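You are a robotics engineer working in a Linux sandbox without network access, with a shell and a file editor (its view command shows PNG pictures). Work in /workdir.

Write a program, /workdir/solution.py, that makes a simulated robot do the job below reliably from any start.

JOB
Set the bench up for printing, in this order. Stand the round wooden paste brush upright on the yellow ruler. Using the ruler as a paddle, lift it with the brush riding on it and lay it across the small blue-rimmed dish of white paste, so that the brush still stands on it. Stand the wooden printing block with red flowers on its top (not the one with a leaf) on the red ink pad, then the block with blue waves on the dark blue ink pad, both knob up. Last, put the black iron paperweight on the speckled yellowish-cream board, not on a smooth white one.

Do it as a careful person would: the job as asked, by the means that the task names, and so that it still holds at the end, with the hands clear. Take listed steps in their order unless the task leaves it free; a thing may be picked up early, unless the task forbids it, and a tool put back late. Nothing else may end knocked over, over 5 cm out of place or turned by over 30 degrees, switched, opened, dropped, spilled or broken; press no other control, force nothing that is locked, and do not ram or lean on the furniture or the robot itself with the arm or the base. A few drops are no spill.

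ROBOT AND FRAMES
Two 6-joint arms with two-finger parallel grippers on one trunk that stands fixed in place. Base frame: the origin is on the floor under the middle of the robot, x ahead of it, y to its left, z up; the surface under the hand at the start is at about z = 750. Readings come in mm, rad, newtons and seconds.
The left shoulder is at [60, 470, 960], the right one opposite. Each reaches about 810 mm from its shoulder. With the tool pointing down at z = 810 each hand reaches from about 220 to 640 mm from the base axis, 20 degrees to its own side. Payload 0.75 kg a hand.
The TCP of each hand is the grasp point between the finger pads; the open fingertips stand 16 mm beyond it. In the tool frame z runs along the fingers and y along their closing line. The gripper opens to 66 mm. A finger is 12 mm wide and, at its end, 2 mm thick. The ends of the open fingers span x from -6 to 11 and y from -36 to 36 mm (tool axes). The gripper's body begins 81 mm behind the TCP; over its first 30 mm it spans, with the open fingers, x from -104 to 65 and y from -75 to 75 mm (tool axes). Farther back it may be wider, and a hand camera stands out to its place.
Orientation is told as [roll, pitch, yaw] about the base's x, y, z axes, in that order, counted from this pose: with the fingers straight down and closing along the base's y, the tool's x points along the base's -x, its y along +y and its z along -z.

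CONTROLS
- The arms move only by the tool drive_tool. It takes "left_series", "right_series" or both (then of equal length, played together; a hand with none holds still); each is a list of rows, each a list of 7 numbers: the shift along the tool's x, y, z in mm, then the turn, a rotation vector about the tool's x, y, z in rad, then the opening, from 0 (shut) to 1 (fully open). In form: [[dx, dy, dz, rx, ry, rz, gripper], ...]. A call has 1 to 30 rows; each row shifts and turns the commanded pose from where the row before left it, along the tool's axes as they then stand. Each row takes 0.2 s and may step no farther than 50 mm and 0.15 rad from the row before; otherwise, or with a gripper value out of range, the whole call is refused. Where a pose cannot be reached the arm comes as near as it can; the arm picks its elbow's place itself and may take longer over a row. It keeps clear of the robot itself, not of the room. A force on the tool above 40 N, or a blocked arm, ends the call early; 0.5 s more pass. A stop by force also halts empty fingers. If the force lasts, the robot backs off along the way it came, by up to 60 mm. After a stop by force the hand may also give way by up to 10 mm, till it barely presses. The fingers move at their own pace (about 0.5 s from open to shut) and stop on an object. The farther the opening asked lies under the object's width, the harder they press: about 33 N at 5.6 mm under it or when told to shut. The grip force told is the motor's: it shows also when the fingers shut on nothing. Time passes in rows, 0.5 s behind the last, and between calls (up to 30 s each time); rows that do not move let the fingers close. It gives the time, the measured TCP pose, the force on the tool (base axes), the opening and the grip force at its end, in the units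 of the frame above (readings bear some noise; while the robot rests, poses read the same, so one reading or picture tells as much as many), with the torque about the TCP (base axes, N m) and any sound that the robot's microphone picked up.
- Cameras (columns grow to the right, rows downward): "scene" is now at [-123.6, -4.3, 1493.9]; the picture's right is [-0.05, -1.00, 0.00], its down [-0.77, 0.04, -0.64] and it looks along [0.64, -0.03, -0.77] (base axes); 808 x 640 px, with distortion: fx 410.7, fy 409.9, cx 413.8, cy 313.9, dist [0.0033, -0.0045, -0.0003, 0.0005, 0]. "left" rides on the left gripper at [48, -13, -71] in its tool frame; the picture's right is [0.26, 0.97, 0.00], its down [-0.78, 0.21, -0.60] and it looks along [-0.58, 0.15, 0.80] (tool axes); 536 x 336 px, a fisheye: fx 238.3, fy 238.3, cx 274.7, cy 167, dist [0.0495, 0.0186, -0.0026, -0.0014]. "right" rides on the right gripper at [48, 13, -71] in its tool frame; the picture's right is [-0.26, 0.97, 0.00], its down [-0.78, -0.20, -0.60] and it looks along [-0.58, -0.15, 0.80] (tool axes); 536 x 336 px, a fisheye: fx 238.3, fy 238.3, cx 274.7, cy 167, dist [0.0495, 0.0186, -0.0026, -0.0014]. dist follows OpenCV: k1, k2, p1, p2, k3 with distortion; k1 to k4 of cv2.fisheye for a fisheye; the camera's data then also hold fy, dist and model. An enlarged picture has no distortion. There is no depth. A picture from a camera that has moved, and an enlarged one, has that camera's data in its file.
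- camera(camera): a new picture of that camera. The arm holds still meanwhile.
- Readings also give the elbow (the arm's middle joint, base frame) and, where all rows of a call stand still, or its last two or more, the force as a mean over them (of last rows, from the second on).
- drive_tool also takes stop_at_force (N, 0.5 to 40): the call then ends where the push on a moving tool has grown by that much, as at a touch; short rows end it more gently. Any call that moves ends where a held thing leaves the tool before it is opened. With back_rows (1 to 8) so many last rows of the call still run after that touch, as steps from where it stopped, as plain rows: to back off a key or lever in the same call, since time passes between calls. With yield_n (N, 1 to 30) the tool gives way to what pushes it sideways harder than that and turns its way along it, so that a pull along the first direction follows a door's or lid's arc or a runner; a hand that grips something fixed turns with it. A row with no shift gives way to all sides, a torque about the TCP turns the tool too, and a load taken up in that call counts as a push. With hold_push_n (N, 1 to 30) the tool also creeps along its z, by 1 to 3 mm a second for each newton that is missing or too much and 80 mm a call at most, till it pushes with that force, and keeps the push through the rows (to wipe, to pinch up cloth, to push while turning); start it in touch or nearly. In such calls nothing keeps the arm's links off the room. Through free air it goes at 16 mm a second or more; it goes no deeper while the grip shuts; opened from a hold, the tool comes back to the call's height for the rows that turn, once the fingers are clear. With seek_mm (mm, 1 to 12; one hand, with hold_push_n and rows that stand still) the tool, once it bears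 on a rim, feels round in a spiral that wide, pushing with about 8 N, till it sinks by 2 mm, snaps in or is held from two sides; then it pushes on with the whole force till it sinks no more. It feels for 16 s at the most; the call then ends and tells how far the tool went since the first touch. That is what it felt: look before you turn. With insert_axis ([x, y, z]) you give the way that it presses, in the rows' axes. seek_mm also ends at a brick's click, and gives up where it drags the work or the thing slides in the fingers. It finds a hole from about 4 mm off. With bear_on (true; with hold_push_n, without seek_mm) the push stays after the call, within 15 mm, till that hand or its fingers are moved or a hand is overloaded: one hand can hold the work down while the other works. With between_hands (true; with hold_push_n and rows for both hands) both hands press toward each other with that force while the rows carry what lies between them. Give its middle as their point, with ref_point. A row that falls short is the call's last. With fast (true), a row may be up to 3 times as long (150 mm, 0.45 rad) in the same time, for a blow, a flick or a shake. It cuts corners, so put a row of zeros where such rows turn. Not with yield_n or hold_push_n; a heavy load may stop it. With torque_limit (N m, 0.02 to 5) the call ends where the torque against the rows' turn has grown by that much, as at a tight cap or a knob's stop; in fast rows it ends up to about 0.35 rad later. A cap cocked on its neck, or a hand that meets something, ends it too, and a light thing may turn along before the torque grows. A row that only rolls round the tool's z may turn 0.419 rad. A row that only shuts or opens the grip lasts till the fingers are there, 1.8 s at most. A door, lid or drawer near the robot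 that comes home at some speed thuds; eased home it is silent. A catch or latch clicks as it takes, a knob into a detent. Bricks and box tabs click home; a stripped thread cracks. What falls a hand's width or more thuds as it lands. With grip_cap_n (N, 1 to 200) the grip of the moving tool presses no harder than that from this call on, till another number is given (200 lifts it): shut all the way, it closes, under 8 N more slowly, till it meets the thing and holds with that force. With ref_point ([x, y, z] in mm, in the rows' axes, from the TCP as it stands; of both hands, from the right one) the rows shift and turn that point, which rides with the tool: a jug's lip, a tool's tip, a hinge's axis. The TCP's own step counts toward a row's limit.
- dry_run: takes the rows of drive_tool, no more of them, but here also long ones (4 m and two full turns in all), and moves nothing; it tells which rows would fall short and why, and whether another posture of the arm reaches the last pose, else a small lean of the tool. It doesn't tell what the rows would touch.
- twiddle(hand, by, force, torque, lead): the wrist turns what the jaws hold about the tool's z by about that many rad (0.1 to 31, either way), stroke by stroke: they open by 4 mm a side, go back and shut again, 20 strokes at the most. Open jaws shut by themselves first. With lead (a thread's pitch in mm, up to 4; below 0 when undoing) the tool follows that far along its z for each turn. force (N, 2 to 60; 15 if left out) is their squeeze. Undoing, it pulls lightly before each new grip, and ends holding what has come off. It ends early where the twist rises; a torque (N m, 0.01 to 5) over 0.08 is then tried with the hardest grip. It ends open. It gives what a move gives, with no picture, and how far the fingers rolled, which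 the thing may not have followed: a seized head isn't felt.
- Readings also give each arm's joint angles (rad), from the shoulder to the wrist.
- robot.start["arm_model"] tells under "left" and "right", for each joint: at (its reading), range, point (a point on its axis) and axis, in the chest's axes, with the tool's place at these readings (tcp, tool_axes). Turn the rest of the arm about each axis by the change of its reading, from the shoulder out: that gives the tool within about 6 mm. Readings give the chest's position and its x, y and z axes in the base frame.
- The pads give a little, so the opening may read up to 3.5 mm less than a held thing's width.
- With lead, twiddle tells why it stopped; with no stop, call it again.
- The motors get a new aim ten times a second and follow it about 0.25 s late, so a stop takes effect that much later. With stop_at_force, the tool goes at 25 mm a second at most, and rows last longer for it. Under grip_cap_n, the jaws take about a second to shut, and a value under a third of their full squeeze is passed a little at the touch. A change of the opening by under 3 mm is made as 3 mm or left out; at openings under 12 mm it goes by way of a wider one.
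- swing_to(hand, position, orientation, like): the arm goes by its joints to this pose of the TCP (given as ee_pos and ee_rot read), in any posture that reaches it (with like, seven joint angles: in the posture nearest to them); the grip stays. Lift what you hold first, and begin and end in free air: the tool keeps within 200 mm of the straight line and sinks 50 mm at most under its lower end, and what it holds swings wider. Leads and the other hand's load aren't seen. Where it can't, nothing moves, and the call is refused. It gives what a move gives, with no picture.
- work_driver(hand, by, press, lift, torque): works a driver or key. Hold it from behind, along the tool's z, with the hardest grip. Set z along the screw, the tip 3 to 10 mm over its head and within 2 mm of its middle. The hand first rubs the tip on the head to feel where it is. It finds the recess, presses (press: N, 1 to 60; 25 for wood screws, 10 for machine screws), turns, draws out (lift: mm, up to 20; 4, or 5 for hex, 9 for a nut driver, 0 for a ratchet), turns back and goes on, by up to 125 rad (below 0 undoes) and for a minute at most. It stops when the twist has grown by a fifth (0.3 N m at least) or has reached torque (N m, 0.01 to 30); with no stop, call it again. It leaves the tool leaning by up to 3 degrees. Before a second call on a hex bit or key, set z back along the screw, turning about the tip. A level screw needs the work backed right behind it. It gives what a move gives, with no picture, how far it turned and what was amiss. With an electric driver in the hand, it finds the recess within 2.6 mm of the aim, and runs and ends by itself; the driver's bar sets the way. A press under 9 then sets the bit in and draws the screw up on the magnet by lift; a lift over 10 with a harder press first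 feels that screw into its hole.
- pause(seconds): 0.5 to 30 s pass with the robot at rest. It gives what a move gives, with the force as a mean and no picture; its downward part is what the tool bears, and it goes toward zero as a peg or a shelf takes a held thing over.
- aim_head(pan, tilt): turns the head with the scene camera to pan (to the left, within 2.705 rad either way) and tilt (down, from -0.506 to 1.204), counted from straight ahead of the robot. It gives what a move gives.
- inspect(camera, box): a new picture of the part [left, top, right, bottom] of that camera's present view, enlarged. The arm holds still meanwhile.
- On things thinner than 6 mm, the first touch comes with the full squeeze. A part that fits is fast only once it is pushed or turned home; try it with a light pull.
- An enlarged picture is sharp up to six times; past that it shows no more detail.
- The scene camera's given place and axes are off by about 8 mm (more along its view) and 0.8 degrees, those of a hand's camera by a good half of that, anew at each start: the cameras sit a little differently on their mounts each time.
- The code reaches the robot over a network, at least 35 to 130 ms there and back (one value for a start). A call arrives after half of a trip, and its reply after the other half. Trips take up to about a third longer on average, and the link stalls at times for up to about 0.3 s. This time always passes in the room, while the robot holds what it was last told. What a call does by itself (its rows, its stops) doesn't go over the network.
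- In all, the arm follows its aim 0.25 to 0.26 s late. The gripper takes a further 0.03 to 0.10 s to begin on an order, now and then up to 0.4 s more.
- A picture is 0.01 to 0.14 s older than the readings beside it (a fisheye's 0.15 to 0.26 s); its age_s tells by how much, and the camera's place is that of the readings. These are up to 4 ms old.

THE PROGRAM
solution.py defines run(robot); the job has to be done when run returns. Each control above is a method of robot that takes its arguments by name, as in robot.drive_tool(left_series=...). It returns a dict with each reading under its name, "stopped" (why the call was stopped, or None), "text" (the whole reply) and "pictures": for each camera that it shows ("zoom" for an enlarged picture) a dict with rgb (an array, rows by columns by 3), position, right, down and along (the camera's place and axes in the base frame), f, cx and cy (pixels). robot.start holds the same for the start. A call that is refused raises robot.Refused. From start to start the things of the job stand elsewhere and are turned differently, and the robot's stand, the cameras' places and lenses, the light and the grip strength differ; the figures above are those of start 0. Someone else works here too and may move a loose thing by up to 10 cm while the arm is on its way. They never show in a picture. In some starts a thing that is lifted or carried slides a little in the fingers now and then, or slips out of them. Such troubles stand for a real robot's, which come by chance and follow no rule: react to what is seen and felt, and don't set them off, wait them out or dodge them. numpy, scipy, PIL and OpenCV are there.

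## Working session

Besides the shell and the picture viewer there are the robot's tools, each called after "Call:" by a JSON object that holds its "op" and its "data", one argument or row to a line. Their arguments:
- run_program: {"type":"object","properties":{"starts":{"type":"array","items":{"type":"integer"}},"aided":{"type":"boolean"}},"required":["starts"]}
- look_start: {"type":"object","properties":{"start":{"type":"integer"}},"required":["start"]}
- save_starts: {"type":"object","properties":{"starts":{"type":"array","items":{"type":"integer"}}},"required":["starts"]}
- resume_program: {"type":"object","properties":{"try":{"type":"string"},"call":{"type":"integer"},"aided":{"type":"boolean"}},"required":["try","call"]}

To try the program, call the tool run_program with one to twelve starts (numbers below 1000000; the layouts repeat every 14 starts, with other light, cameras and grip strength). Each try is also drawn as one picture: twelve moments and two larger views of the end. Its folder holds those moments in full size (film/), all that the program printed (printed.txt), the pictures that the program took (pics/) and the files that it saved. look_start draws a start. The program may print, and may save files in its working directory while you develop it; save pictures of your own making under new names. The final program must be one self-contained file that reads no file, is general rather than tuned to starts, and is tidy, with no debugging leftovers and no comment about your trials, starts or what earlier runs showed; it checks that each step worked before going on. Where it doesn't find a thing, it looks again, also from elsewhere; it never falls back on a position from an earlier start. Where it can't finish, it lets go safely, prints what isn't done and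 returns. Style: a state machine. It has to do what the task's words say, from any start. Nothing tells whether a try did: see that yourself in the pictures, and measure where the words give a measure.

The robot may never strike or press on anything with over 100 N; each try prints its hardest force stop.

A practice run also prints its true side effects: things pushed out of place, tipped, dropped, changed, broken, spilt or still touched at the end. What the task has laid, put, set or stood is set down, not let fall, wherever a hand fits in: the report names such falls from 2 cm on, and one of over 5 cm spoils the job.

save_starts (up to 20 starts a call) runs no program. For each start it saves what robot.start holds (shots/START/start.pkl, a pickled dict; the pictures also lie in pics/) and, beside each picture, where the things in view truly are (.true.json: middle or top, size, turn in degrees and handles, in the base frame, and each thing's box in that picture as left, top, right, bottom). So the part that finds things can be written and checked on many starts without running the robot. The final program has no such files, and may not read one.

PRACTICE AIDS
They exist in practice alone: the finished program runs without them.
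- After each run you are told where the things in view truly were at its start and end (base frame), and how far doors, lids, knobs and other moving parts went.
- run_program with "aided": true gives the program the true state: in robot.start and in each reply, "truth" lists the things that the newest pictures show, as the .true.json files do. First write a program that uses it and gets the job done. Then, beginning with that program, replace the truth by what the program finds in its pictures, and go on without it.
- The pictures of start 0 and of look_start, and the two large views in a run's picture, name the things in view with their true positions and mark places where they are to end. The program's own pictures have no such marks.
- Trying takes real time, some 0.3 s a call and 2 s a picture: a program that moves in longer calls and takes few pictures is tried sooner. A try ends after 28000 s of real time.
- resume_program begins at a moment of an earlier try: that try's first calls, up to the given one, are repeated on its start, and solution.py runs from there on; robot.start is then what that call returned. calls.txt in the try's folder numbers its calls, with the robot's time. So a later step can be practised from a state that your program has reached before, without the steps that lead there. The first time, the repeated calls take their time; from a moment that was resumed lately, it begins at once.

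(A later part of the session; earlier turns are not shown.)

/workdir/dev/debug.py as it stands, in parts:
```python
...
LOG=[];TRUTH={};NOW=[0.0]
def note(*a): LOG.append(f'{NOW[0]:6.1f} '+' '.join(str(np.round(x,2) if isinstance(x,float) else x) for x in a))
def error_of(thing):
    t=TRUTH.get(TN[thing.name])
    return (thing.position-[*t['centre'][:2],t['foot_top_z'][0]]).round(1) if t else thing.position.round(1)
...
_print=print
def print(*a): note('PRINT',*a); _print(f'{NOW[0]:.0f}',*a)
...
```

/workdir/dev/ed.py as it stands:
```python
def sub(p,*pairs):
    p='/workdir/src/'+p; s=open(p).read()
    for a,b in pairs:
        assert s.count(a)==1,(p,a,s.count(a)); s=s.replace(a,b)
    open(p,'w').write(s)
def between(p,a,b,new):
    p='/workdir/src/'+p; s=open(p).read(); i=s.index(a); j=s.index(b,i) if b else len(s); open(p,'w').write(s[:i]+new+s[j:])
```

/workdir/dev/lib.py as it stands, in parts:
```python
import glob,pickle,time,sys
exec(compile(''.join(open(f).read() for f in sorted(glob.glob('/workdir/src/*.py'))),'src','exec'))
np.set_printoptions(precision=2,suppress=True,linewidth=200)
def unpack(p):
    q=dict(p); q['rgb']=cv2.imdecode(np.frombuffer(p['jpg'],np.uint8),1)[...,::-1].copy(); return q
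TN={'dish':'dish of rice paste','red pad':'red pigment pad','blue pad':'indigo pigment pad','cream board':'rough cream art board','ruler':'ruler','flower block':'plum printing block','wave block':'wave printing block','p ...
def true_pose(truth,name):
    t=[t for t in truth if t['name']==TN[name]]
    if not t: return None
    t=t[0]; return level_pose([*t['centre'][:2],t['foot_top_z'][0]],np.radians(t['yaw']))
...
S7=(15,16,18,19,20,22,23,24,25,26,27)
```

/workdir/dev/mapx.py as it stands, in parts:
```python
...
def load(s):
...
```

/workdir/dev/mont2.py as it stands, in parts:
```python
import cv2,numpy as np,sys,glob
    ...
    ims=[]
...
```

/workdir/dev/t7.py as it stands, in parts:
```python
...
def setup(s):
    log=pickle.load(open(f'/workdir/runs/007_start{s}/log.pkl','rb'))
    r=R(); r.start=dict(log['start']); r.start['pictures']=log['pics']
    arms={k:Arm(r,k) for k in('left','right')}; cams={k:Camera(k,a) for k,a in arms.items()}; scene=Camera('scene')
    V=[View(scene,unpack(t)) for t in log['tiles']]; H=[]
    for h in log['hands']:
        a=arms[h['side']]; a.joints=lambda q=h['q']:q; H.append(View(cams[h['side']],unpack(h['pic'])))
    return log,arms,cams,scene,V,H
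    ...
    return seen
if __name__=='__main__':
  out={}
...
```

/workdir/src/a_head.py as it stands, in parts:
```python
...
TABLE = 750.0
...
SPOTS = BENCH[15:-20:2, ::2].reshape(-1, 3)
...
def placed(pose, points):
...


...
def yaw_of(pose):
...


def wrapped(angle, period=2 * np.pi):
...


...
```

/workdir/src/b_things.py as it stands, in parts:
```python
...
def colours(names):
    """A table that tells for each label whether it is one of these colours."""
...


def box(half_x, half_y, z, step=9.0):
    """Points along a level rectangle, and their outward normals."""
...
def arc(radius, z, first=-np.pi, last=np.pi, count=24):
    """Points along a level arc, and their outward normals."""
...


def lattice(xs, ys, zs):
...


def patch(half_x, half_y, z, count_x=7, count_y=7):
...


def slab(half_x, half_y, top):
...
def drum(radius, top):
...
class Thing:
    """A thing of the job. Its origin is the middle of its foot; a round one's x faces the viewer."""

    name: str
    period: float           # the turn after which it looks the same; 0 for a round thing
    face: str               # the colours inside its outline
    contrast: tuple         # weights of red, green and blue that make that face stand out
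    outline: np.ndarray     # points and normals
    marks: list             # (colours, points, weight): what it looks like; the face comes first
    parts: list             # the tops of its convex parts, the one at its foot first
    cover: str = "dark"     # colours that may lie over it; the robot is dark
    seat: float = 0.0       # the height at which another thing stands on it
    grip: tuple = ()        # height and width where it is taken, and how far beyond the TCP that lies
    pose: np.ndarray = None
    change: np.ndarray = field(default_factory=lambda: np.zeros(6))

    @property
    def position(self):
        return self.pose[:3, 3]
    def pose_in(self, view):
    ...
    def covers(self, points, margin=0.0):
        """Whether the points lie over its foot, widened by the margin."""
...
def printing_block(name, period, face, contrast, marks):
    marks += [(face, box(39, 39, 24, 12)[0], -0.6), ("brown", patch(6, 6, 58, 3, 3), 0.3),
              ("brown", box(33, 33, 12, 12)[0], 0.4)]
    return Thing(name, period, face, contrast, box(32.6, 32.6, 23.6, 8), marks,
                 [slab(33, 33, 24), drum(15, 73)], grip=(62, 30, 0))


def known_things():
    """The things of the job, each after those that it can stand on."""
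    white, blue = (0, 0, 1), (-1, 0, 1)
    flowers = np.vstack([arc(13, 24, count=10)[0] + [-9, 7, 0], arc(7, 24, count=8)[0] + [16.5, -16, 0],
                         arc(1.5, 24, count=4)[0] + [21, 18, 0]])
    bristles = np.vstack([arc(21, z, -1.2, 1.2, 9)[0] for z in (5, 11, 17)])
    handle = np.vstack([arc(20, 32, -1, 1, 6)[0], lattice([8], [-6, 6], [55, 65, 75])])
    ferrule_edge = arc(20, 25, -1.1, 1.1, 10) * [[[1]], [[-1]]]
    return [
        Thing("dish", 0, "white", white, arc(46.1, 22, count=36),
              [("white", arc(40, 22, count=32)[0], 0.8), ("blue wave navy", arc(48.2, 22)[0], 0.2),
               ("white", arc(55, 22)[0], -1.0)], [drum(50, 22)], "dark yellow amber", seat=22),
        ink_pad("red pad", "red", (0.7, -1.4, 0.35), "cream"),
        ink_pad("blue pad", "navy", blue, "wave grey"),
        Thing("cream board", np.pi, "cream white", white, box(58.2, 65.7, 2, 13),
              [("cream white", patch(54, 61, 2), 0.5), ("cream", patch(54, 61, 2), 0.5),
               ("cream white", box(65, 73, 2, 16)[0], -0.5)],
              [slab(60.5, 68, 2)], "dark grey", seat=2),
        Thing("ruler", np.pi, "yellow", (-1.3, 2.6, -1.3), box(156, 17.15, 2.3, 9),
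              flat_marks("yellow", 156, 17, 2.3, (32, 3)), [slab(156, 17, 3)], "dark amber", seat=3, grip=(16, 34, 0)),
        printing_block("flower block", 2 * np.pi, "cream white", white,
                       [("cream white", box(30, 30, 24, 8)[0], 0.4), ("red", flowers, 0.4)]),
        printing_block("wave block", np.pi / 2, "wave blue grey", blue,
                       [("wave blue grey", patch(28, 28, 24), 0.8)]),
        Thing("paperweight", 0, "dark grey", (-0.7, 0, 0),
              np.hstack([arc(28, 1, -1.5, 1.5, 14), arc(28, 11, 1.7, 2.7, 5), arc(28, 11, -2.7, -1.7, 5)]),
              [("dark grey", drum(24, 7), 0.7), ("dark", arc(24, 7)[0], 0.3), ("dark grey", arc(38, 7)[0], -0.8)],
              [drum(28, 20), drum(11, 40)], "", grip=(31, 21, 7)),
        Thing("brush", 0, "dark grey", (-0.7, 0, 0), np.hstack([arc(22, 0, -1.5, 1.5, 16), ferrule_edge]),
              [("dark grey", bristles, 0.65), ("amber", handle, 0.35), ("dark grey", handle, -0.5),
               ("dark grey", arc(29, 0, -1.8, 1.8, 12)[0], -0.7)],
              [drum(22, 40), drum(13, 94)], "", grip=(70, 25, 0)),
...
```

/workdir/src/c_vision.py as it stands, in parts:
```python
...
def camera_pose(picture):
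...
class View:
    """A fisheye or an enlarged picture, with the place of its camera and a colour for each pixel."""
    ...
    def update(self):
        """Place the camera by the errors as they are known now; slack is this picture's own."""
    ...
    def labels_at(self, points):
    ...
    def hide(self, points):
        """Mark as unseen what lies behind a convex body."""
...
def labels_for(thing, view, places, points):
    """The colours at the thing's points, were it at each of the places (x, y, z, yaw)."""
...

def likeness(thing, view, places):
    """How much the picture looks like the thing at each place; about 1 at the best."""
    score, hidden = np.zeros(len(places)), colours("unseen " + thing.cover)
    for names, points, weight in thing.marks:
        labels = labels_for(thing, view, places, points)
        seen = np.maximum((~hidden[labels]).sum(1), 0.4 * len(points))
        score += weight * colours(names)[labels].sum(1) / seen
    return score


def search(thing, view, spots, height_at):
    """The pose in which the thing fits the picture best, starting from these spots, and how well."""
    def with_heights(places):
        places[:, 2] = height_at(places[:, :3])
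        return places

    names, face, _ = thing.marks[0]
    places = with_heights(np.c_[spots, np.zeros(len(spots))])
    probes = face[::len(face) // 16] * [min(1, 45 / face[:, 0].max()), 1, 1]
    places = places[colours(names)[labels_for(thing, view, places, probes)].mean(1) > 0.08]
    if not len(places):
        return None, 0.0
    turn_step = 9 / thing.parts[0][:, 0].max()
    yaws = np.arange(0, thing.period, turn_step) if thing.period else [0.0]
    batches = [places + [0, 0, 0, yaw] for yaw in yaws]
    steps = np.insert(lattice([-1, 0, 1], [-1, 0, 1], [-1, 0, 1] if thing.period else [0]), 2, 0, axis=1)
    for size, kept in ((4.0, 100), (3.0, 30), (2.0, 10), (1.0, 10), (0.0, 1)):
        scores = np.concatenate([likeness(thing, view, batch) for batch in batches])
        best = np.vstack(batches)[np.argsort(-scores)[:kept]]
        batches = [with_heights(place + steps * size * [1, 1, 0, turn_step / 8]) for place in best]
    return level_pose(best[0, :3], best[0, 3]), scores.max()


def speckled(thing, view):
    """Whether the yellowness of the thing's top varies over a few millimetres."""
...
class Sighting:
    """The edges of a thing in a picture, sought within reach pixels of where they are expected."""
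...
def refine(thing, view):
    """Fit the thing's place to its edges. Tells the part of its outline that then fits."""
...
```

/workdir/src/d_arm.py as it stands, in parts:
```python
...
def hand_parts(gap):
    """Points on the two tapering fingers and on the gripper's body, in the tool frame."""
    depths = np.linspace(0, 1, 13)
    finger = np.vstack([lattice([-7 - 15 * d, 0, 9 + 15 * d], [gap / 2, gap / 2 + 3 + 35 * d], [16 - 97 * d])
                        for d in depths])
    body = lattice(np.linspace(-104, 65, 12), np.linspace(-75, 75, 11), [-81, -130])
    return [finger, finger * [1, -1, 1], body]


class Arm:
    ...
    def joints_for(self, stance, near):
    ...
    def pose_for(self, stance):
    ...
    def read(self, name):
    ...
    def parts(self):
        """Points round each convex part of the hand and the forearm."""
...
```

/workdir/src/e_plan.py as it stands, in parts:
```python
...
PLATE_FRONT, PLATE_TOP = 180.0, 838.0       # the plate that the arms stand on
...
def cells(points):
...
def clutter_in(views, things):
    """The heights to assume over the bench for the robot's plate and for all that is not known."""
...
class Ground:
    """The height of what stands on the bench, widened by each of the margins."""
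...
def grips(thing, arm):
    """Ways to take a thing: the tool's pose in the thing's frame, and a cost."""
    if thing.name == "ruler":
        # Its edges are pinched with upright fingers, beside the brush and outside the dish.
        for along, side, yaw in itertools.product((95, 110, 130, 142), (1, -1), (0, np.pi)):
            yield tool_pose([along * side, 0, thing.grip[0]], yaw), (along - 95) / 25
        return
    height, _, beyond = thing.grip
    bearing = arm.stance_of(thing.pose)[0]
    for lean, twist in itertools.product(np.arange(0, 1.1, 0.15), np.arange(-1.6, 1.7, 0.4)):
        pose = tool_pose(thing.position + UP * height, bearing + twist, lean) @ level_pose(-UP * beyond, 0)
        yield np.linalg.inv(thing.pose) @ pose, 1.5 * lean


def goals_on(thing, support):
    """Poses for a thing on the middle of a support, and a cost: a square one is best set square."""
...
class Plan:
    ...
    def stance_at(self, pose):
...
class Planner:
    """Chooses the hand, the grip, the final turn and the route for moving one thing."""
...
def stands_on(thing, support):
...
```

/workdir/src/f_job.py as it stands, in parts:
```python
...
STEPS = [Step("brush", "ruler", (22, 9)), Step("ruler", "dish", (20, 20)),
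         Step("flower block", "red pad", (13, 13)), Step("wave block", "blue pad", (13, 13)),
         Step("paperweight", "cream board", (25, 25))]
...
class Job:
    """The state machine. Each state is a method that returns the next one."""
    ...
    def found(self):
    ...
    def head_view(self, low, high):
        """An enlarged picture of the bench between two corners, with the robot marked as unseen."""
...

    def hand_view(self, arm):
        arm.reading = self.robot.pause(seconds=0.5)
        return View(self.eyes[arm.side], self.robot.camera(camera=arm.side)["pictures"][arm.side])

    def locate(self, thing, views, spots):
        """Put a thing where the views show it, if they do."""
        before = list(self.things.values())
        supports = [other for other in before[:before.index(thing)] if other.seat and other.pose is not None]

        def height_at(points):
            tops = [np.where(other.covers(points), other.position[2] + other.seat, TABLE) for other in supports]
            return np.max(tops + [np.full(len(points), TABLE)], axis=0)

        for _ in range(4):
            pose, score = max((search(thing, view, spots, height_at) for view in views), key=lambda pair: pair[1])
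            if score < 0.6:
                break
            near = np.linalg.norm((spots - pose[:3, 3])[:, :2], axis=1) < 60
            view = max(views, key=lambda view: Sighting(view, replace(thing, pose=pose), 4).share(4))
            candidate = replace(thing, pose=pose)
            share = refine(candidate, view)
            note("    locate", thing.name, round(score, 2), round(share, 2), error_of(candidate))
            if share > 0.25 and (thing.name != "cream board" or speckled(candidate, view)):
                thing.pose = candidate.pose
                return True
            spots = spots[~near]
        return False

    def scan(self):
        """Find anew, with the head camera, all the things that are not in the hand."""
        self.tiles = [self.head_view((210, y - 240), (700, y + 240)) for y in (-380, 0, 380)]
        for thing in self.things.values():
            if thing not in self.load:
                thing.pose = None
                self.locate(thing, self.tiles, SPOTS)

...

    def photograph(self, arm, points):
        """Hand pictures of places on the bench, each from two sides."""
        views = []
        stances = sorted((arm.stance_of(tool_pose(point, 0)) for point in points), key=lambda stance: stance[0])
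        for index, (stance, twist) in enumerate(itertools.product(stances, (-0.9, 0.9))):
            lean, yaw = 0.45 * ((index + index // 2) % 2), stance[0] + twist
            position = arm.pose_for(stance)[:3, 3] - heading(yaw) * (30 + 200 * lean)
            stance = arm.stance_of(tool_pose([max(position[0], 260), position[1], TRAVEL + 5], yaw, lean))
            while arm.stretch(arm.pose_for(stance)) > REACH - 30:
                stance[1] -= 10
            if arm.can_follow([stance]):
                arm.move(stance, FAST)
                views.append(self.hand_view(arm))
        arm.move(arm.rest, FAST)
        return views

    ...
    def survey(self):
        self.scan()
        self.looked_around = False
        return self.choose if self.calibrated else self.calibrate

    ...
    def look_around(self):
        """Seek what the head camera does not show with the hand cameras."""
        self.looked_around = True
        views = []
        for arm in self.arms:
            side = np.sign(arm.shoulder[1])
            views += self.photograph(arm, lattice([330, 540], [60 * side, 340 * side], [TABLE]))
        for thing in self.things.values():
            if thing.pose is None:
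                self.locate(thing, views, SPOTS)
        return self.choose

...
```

```bash
cd /workdir; a=($(ls runs/009_start15/pics/*zoom.png)); b=($(ls runs/009_start16/pics/*zoom.png)); for i in "${!a[@]}"; do echo -n "$i:$(basename ${a[$i]} _zoom.png) "; done | cut -c1-300; python dev/mont2.py 3 600 ${a[15]} ${a[16]} ${a[17]} ${a[19]} ${a[22]} ${b[15]}
```

```text
0:006 1:007 2:008 3:093 4:094 5:095 6:096 7:098 8:099 9:108 10:109 11:118 12:138 13:139 14:140 15:147 16:148 17:169 18:170 19:171 20:172 21:197 22:198 23:199 24:206 25:207 26:213 27:214 28:215 29:222 30:223 31:230 32:231 33:232 34:239 35:240 36:247 37:248 38:249 39:256 40:257 41:263 42:264 43:265 44
```

View /workdir/v/a.png

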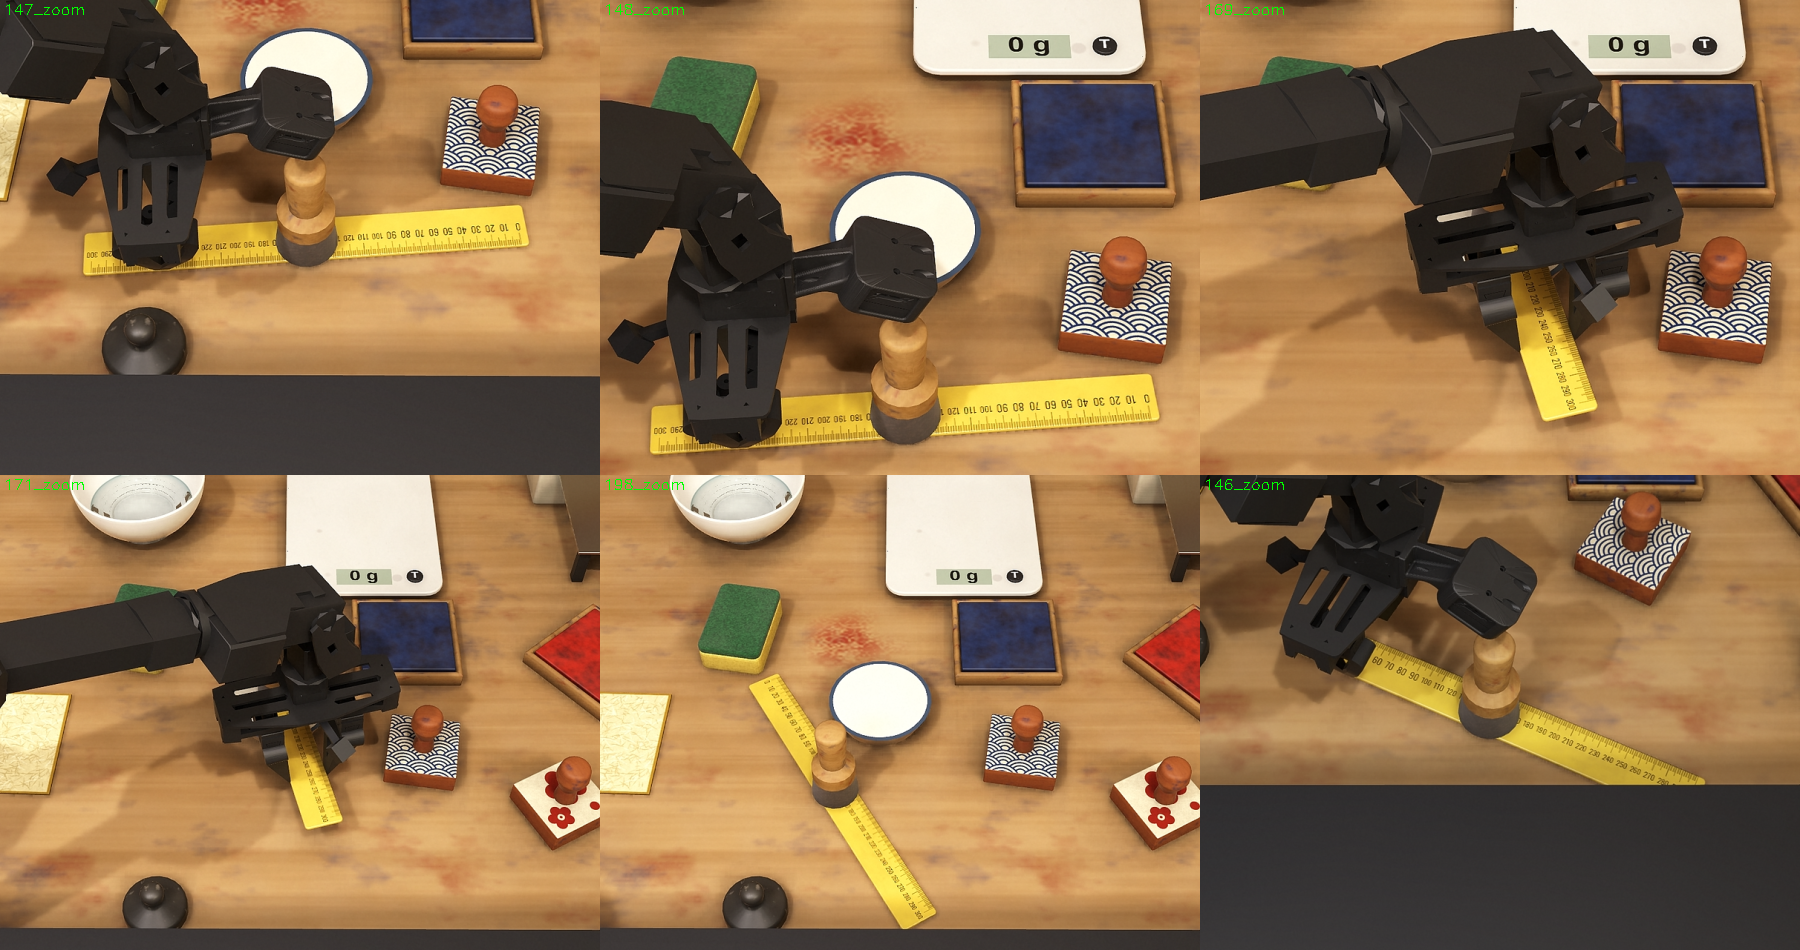

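```bash
cd /workdir; a=($(ls runs/009_start15/pics/*left.png)); python dev/mont2.py 3 536 ${a[@]:8:6}
```

```text
(no output)
```

View /workdir/v/a.png

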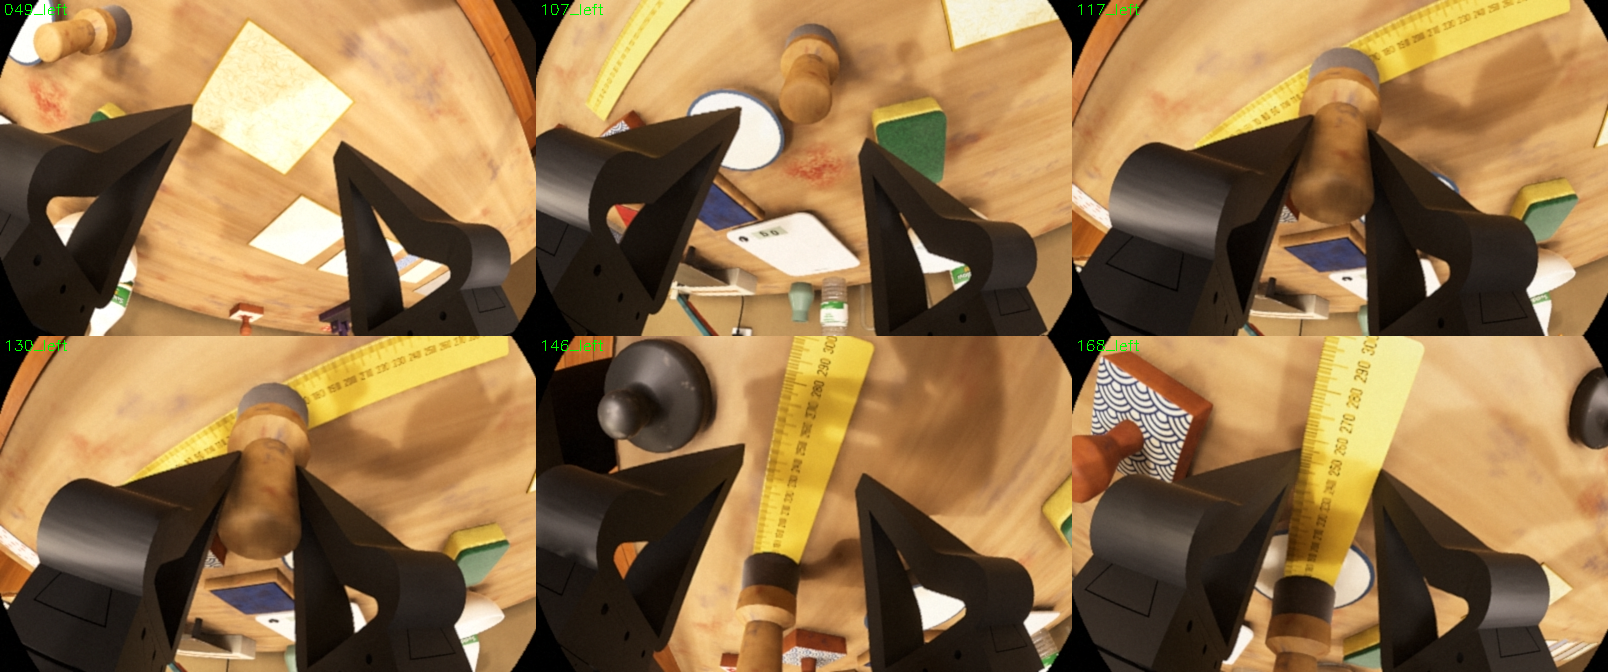

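```bash
cd /workdir/dev; python - <<'E'
from ed import *
between('c_vision.py','def likeness','def search','''def likeness(thing, view, places):
    """How much the picture looks like the thing at each place: 1 at the best, 0.5 where all is hidden."""
    score = np.zeros(len(places))
    for names, points, weight in thing.marks:
        worth = np.where(colours(names), 1.0, 0.5 * (weight > 0) * colours("unseen " + thing.cover))
        score += weight * worth[labels_for(thing, view, places, points)].mean(1)
    return score


def hidden_share(thing, view):
    labels = view.labels_at(placed(thing.pose_in(view), thing.marks[0][1]))
    return colours("unseen " + thing.cover)[labels].mean()


''')
sub('b_things.py',
('''    marks += [(face, box(39, 39, 24, 12)[0], -0.6), ("brown", patch(6, 6, 58, 3, 3), 0.3),
              ("brown", box(33, 33, 12, 12)[0], 0.4)]''','''    marks += [(face, box(39, 39, 24, 12)[0], -0.6), ("brown stain", patch(6, 6, 58, 3, 3), 0.2),
              ("brown red " + face, box(33, 33, 12, 12)[0], 0.2)]'''),
('[slab(33, 33, 24), drum(15, 73)], grip','[slab(33, 33, 24), drum(15, 73)], "dark brown", grip'),
('box(30, 30, 24, 8)[0], 0.4), ("red", flowers, 0.4)]','box(30, 30, 24, 8)[0], 0.35), ("red", flowers, 0.25)]'),
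('patch(28, 28, 24), 0.8)','patch(28, 28, 24), 0.6)'),
('''Thing("dish", 0, "white", white,''','''Thing("dish", 0, "white cream wave", white,'''),
('''[("white", arc(40, 22, count=32)[0], 0.8), ("blue wave navy", arc(48.2, 22)[0], 0.2),
               ("white", arc(55, 22)[0], -1.0)]''','''[("white cream wave", arc(40, 22, count=32)[0], 0.8), ("blue wave navy grey", arc(48.2, 22)[0], 0.2),
               ("white cream wave", arc(55, 22)[0], -1.0)]'''),
('cover: str = "dark"     # colours','cover: str              # colours'))
between('f_job.py','    def hand_view','    def scan','''    def hand_view(self, arm):
        arm.reading = self.robot.pause(seconds=0.5)
        view = View(self.eyes[arm.side], self.robot.camera(camera=arm.side)["pictures"][arm.side])
        for part in itertools.chain(*map(solid, self.load)):
            view.hide(part)
        return view

    def heights_for(self, thing):
        """A function that tells at what height the thing would stand at given points."""
        order = list(self.things.values())
        supports = [other for other in order[:order.index(thing)] if other.seat and other.pose is not None]
        return lambda points: np.max([np.full(len(points), TABLE)] + [
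            other.covers(points) * (other.position[2] + other.seat) for other in supports], axis=0)

    def locate(self, thing, views):
        """Put a thing where the views show it; where they do not, its pose is None."""
        spots = SPOTS
        for _ in range(4):
            thing.pose, score = max((search(thing, view, spots, self.heights_for(thing)) for view in views),
                                    key=lambda pair: pair[1])
            if score < 0.55:
                break
            spots = spots[np.linalg.norm((spots - thing.position)[:, :2], axis=1) > 60]
            view = max(views, key=lambda view: Sighting(view, thing, 4).share(4))
            share = refine(thing, view)
            note("    locate", thing.name, round(score, 2), round(share, 2), error_of(thing))
            if share > 0.2 and (thing.name != "cream board" or speckled(thing, view)):
                return
        thing.pose = None

''')
between('f_job.py','    def scan','    def photograph','''    def scan(self, more_views=()):
        """Find anew, with the head camera, all the things that are not in the hand."""
        self.tiles = [self.head_view((210, y - 240), (700, y + 240)) for y in (-380, 0, 380)]
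        for thing in self.things.values():
            if thing not in self.load:
                self.locate(thing, self.tiles)
                if thing.pose is None and more_views:
                    self.locate(thing, more_views)

    def has_moved(self, thing):
        """Look at a thing past the hand, or else from it. Does another place fit better now?"""
        view = self.head_view(thing.position[:2] - 170, thing.position[:2] + 170)
        if hidden_share(thing, view) > 0.6:
            view = min(view, self.hand_view(self.plan.arm), key=lambda view: hidden_share(thing, view))
        here = likeness(thing, view, np.array([[*thing.position, yaw_of(thing.pose)]]))[0]
        spots = SPOTS[np.linalg.norm(SPOTS - thing.position, axis=1) < 140]
        pose, best = search(thing, view, spots, self.heights_for(thing))
        note("    moved?", thing.name, view.camera.name, round(hidden_share(thing, view), 2), round(here, 2), round(best, 2), pose is not None and (pose[:3, 3] - thing.position).round())
        if here < 0.35 or pose is None:
            return here < 0.35
        turned = wrapped(yaw_of(pose) - yaw_of(thing.pose), thing.period) if thing.period else 0
        return best > here + 0.06 and (np.linalg.norm(pose[:3, 3] - thing.position) > 7 or abs(turned) > 0.2)

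''')
sub('f_job.py',('self.locate(thing, views, SPOTS)','self.locate(thing, views)'),('        self.scan()\n        new = None','        self.scan([self.hand_view(plan.arm)])\n        new = None'))
sub('d_arm.py',('''    body = lattice(np.linspace(-104, 65, 12), np.linspace(-75, 75, 11), [-81, -130])
    return [finger, finger * [1, -1, 1], body]''','''    rail = lattice(np.linspace(-40, 40, 6), np.linspace(-75, 75, 11), [-81, -130])
    lens = lattice([50, 65], [-30, -15, 0, 15, 30], [-68, -110])
    bracket = lattice(np.linspace(-104, -44, 5), [-26, -13, 0, 13, 26], [-90, -140])
    return [finger, finger * [1, -1, 1], rail, lens, bracket]'''),
('"""Points on the two tapering fingers and on the gripper\'s body, in the tool frame."""','"""Points on the tapering fingers, their rail, the camera and the bracket opposite, in the tool frame."""'))
sub('e_plan.py',('(95, 110, 130, 142)','(95, 110, 125, 142)'))
E
cat > off.py <<'E'
from lib import *
exec(open('/workdir/dev/debug.py').read())
class Fake:
    class Refused(Exception): pass
    def dry_run(s,**k): return {'text':'ok'}
def job_for(s):
    log=pickle.load(open(f'/workdir/runs/007_start{s}/log.pkl','rb')); r=Fake(); r.start=dict(log['start'],pictures=log['pics'])
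    J=Job(r); cal=pickle.load(open('/workdir/dev/cal007.pkl','rb'))[s]; R=camera_pose(log['tiles'][0])[:3,:3]; J.head.mount[:]=np.r_[cal[:3]@R,cal[3:]@R]
    J.tiles=[View(J.head,unpack(t)) for t in log['tiles']]
    for a in J.arms: a.stance=a.rest; a.aim=a.joints_for(a.rest,a.zero); a.joints=lambda a=a:a.aim
    for v in J.tiles:
        v.hide(lattice([0, PLATE_FRONT + 3], [-700, 700], [PLATE_TOP]))
        for a in J.arms:
            for p in a.parts(): v.hide(p)
    TRUTH.update({t['name']:t for t in log['truth']})
    return J,log
def draw(J,clutter,plan=None):
    H=Ground(clutter,J.found()).heights[...,0]; im=cv2.applyColorMap(np.clip((H-TABLE)*2.5,0,255).astype(np.uint8),cv2.COLORMAP_VIRIDIS); im=cv2.resize(im,None,fx=2,fy=2,interpolation=0)
    if plan:
        for a,b in zip(plan.route,plan.route[1:]):
            for st in np.linspace(a,b,5):
                P=plan.arm.pose_for(st); cv2.polylines(im,[cv2.convexHull(cells(placed(P@np.linalg.inv(plan.grip),plan.thing.parts[0]))[:,::-1]*2)],True,(255,255,255)); cv2.circle(im,tuple((cells(P[:3,3])[::-1]*2).tolist()),2,(0,0,255),-1)
    return np.ascontiguousarray(im[::-1,::-1][:,60:-60])
if __name__=='__main__':
  ims=[]
  for s in S7:
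    J,log=job_for(s); LOG.clear()
    for t in J.things.values():
        if 'find' in sys.argv: J.locate(t,J.tiles)
        else: t.pose=true_pose(log['truth'],t.name)
    if 'find' in sys.argv: print(s); _print(s,[l.split('locate')[1].split('[')[0][-10:] for l in LOG],max(np.abs(error_of(t)).max() for t in J.found()),len(J.found())); continue
    clutter=clutter_in(J.tiles,J.found()); t0=time.time(); out=[]
    for st in STEPS:
        t,u=J.things[st.thing],J.things[st.support]; plan=Planner(J.arms,J.found(),clutter,t,u).best(goals_on(t,u))
        if st.thing=='ruler': ims.append(draw(J,clutter,plan)); cv2.putText(ims[-1],str(s),(3,14),0,.5,(0,255,0),1)
        if plan is None: out.append('NONE'); continue
        w=LOG[-1].split(); a,b=plan.stance_at(t.pose),plan.stance_at(plan.goal)
        out.append(f"{w[2][0]} c{w[3]} l{a[4]:.2f} h{w[w.index('lift')+1]} s{max(int(w[-4]),int(w[-3]))}"+(f" d{w[-1]} tw{a[3]:.1f},{b[3]:.1f}" if st.thing=='ruler' else ''))
        M=plan.goal@np.linalg.inv(t.pose)
        for o in [o for o in J.found() if o is t or stands_on(o,t)]: o.pose=M@o.pose
    _print(s,round(time.time()-t0),' | '.join(out))
  if ims:
    ims.append(ims[0]*0); cv2.imwrite('/workdir/v/a.png',np.vstack([np.hstack(ims[i:i+3]) for i in range(0,12,3)]))
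E
python off.py find & python off.py > off.txt; wait; cat off.txt
```

```text
Traceback (most recent call last):
  File "/workdir/dev/off.py", line 29, in <module>
    if 'find' in sys.argv: J.locate(t,J.tiles)
                           ~~~~~~~~^^^^^^^^^^^
  File "src", line 1024, in locate
NameError: name 'note' is not defined. Did you mean: 'None'?
Traceback (most recent call last):
  File "/workdir/dev/off.py", line 34, in <module>
    t,u=J.things[st.thing],J.things[st.support]; plan=Planner(J.arms,J.found(),clutter,t,u).best(goals_on(t,u))
                                                      ~~~~~~~~~~~~~~~~~~~~~~~~~~~~~~~~~~~~~~~~~~^^^^^^^^^^^^^^^
  File "src", line 918, in best
NameError: name 'note' is not defined. Did you mean: 'None'?
```

View /workdir/v/a.png

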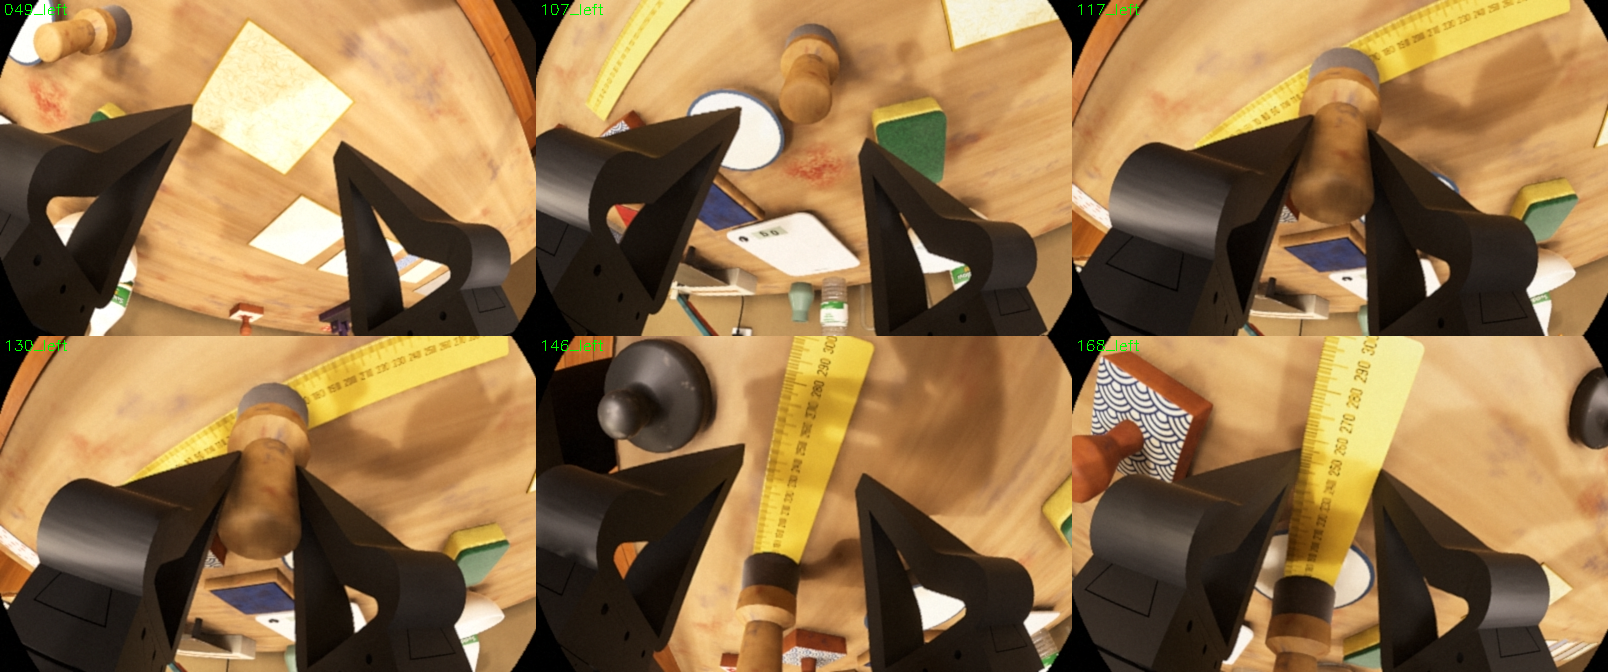

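```bash
cd /workdir/dev; sed -i "s#^exec(compile(''.join(open(f).read() for f in sorted(glob.glob('/workdir/src/\*.py'))),'src','exec'))#exec(compile(''.join(open(f).read() for f in sorted(glob.glob('/workdir/src/*.py'))+['/workdir/dev/debug.py']),'src','exec')); print=_print#" lib.py; sed -i "/^exec(open/d; s/print(s); _print/print/; s/_print/print/" off.py; python off.py find & python off.py > off.txt; wait; cat off.txt
```

```text
15 ['h 1.0 1.0 ', 'd 1.0 1.0 ', ' 1.0 0.81 ', 'd 1.0 1.0 ', 'r 1.0 1.0 ', ' 0.9 0.83 ', '0.93 0.86 ', ' 0.86 0.5 ', 'h 1.0 1.0 '] 1.3 9
16 [' 1.0 0.89 ', 'd 1.0 1.0 ', ' 1.0 0.89 ', 'd 1.0 1.0 ', '0.94 0.78 ', '0.87 0.81 ', '0.87 0.78 ', ' 0.97 1.0 ', 'h 1.0 1.0 '] 0.6 9
18 ['h 1.0 1.0 ', 'd 1.0 1.0 ', '0.98 0.53 ', ' 0.93 1.0 ', '0.96 0.87 ', '0.91 0.89 ', '0.92 0.86 ', '0.98 0.92 ', 'h 1.0 1.0 '] 0.6 9
19 [' 1.0 0.97 ', 'd 1.0 1.0 ', ' 1.0 0.67 ', 'd 1.0 1.0 ', ' 1.0 0.99 ', '0.82 0.83 ', '0.92 0.86 ', ' 0.97 1.0 ', ' 1.0 0.96 '] 0.9 9
20 [' 1.0 0.92 ', 'd 1.0 1.0 ', ' 1.0 0.69 ', 'd 1.0 1.0 ', 'r 1.0 1.0 ', '0.89 0.89 ', '0.92 0.89 ', ' 0.97 1.0 ', 'h 1.0 1.0 '] 0.8 9
22 ['h 1.0 1.0 ', 'd 1.0 1.0 ', '0.98 0.72 ', '0.98 0.95 ', 'r 1.0 1.0 ', '0.84 0.89 ', ' 0.9 0.72 ', ' 0.96 1.0 ', 'h 1.0 1.0 '] 0.6 9
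23 ['h 1.0 1.0 ', ' 1.0 0.97 ', '0.98 0.53 ', '0.81 0.95 ', ' 1.0 0.74 ', ' 0.9 0.81 ', ' 0.9 0.89 ', '0.97 0.96 ', ' 1.0 0.92 '] 0.7 9
24 ['h 1.0 1.0 ', 'd 1.0 1.0 ', ' 1.0 0.86 ', 'd 1.0 1.0 ', 'r 1.0 1.0 ', ' 0.9 0.89 ', '0.91 0.81 ', '0.91 0.58 ', 'h 1.0 1.0 '] 1.2 9
25 ['h 1.0 1.0 ', 'd 1.0 1.0 ', ' 1.0 0.72 ', '0.96 0.92 ', 'r 1.0 1.0 ', '0.86 0.89 ', '0.88 0.56 ', ' 0.96 1.0 ', ' 1.0 0.96 '] 0.6 9
26 ['h 1.0 1.0 ', 'd 1.0 1.0 ', '0.98 0.64 ', 'd 1.0 1.0 ', 'r 1.0 1.0 ', ' 0.9 0.89 ', '0.91 0.83 ', ' 0.97 1.0 ', ' 1.0 0.96 '] 0.9 9
27 ['h 1.0 1.0 ', 'd 1.0 1.0 ', ' 1.0 0.69 ', '0.96 0.92 ', ' 0.9 0.63 ', '0.89 0.78 ', ' 0.9 0.89 ', ' 0.97 1.0 ', ' 1.0 0.96 '] 0.6 9
15 1 l c1.3 l0.15 h15 s496 | l c14.8 l0.00 h85 s561 d95.0 tw-0.5,1.3 | r c2.2 l0.00 h30 s486 | r c3.1 l0.60 h30 s489 | l c1.5 l0.00 h14 s395
16 1 l c1.5 l0.30 h15 s494 | NONE | r c2.3 l0.00 h30 s443 | r c2.9 l0.30 h30 s502 | l c1.0 l0.00 h14 s477
18 3 l c3.7 l1.05 h15 s505 | r c6.0 l0.00 h36 s445 d-142.0 tw1.2,-0.2 | r c3.0 l0.30 h30 s505 | r c3.2 l0.60 h30 s504 | l c1.8 l0.45 h14 s500
19 2 r c1.8 l0.45 h15 s491 | r c4.6 l0.00 h34 s519 d-95.0 tw0.8,-0.5 | r c2.2 l0.00 h30 s391 | r c2.4 l0.15 h30 s494 | l c1.3 l0.15 h14 s486
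20 1 r c1.2 l0.00 h15 s506 | r c4.5 l0.00 h52 s518 d-95.0 tw0.6,-0.3 | r c2.2 l0.00 h30 s477 | r c2.7 l0.30 h30 s491 | l c1.3 l0.15 h14 s501
22 2 l c2.4 l0.60 h15 s512 | r c3.4 l0.00 h34 s481 d-95.0 tw0.5,-0.6 | r c2.3 l0.00 h30 s377 | r c2.5 l0.30 h30 s491 | l c1.6 l0.30 h14 s499
23 3 l c2.2 l0.30 h15 s484 | r c3.8 l0.00 h34 s515 d95.0 tw0.7,-0.5 | r c2.2 l0.00 h30 s488 | r c3.3 l0.60 h30 s496 | l c1.3 l0.00 h14 s508
24 3 l c2.4 l0.45 h15 s497 | l c4.4 l0.00 h36 s520 d-95.0 tw-0.5,0.1 | r c2.4 l0.00 h30 s448 | r c2.4 l0.15 h30 s489 | l c1.2 l0.00 h14 s486
25 3 l c2.2 l0.60 h15 s500 | r c4.5 l0.00 h50 s510 d-95.0 tw0.8,-0.7 | r c3.0 l0.00 h30 s482 | r c2.5 l0.30 h30 s491 | l c1.3 l0.15 h14 s491
26 3 l c3.0 l0.60 h15 s514 | r c7.1 l0.00 h36 s505 d-95.0 tw-2.5,-2.4 | r c2.4 l0.00 h30 s434 | r c3.4 l0.45 h37 s492 | l c1.6 l0.30 h14 s493
27 3 l c2.9 l0.30 h34 s487 | l c2.2 l0.00 h36 s476 d-95.0 tw-0.9,-1.1 | r c2.6 l0.00 h30 s506 | r c2.9 l0.45 h30 s490 | l c2.6 l0.15 h14 s481
```

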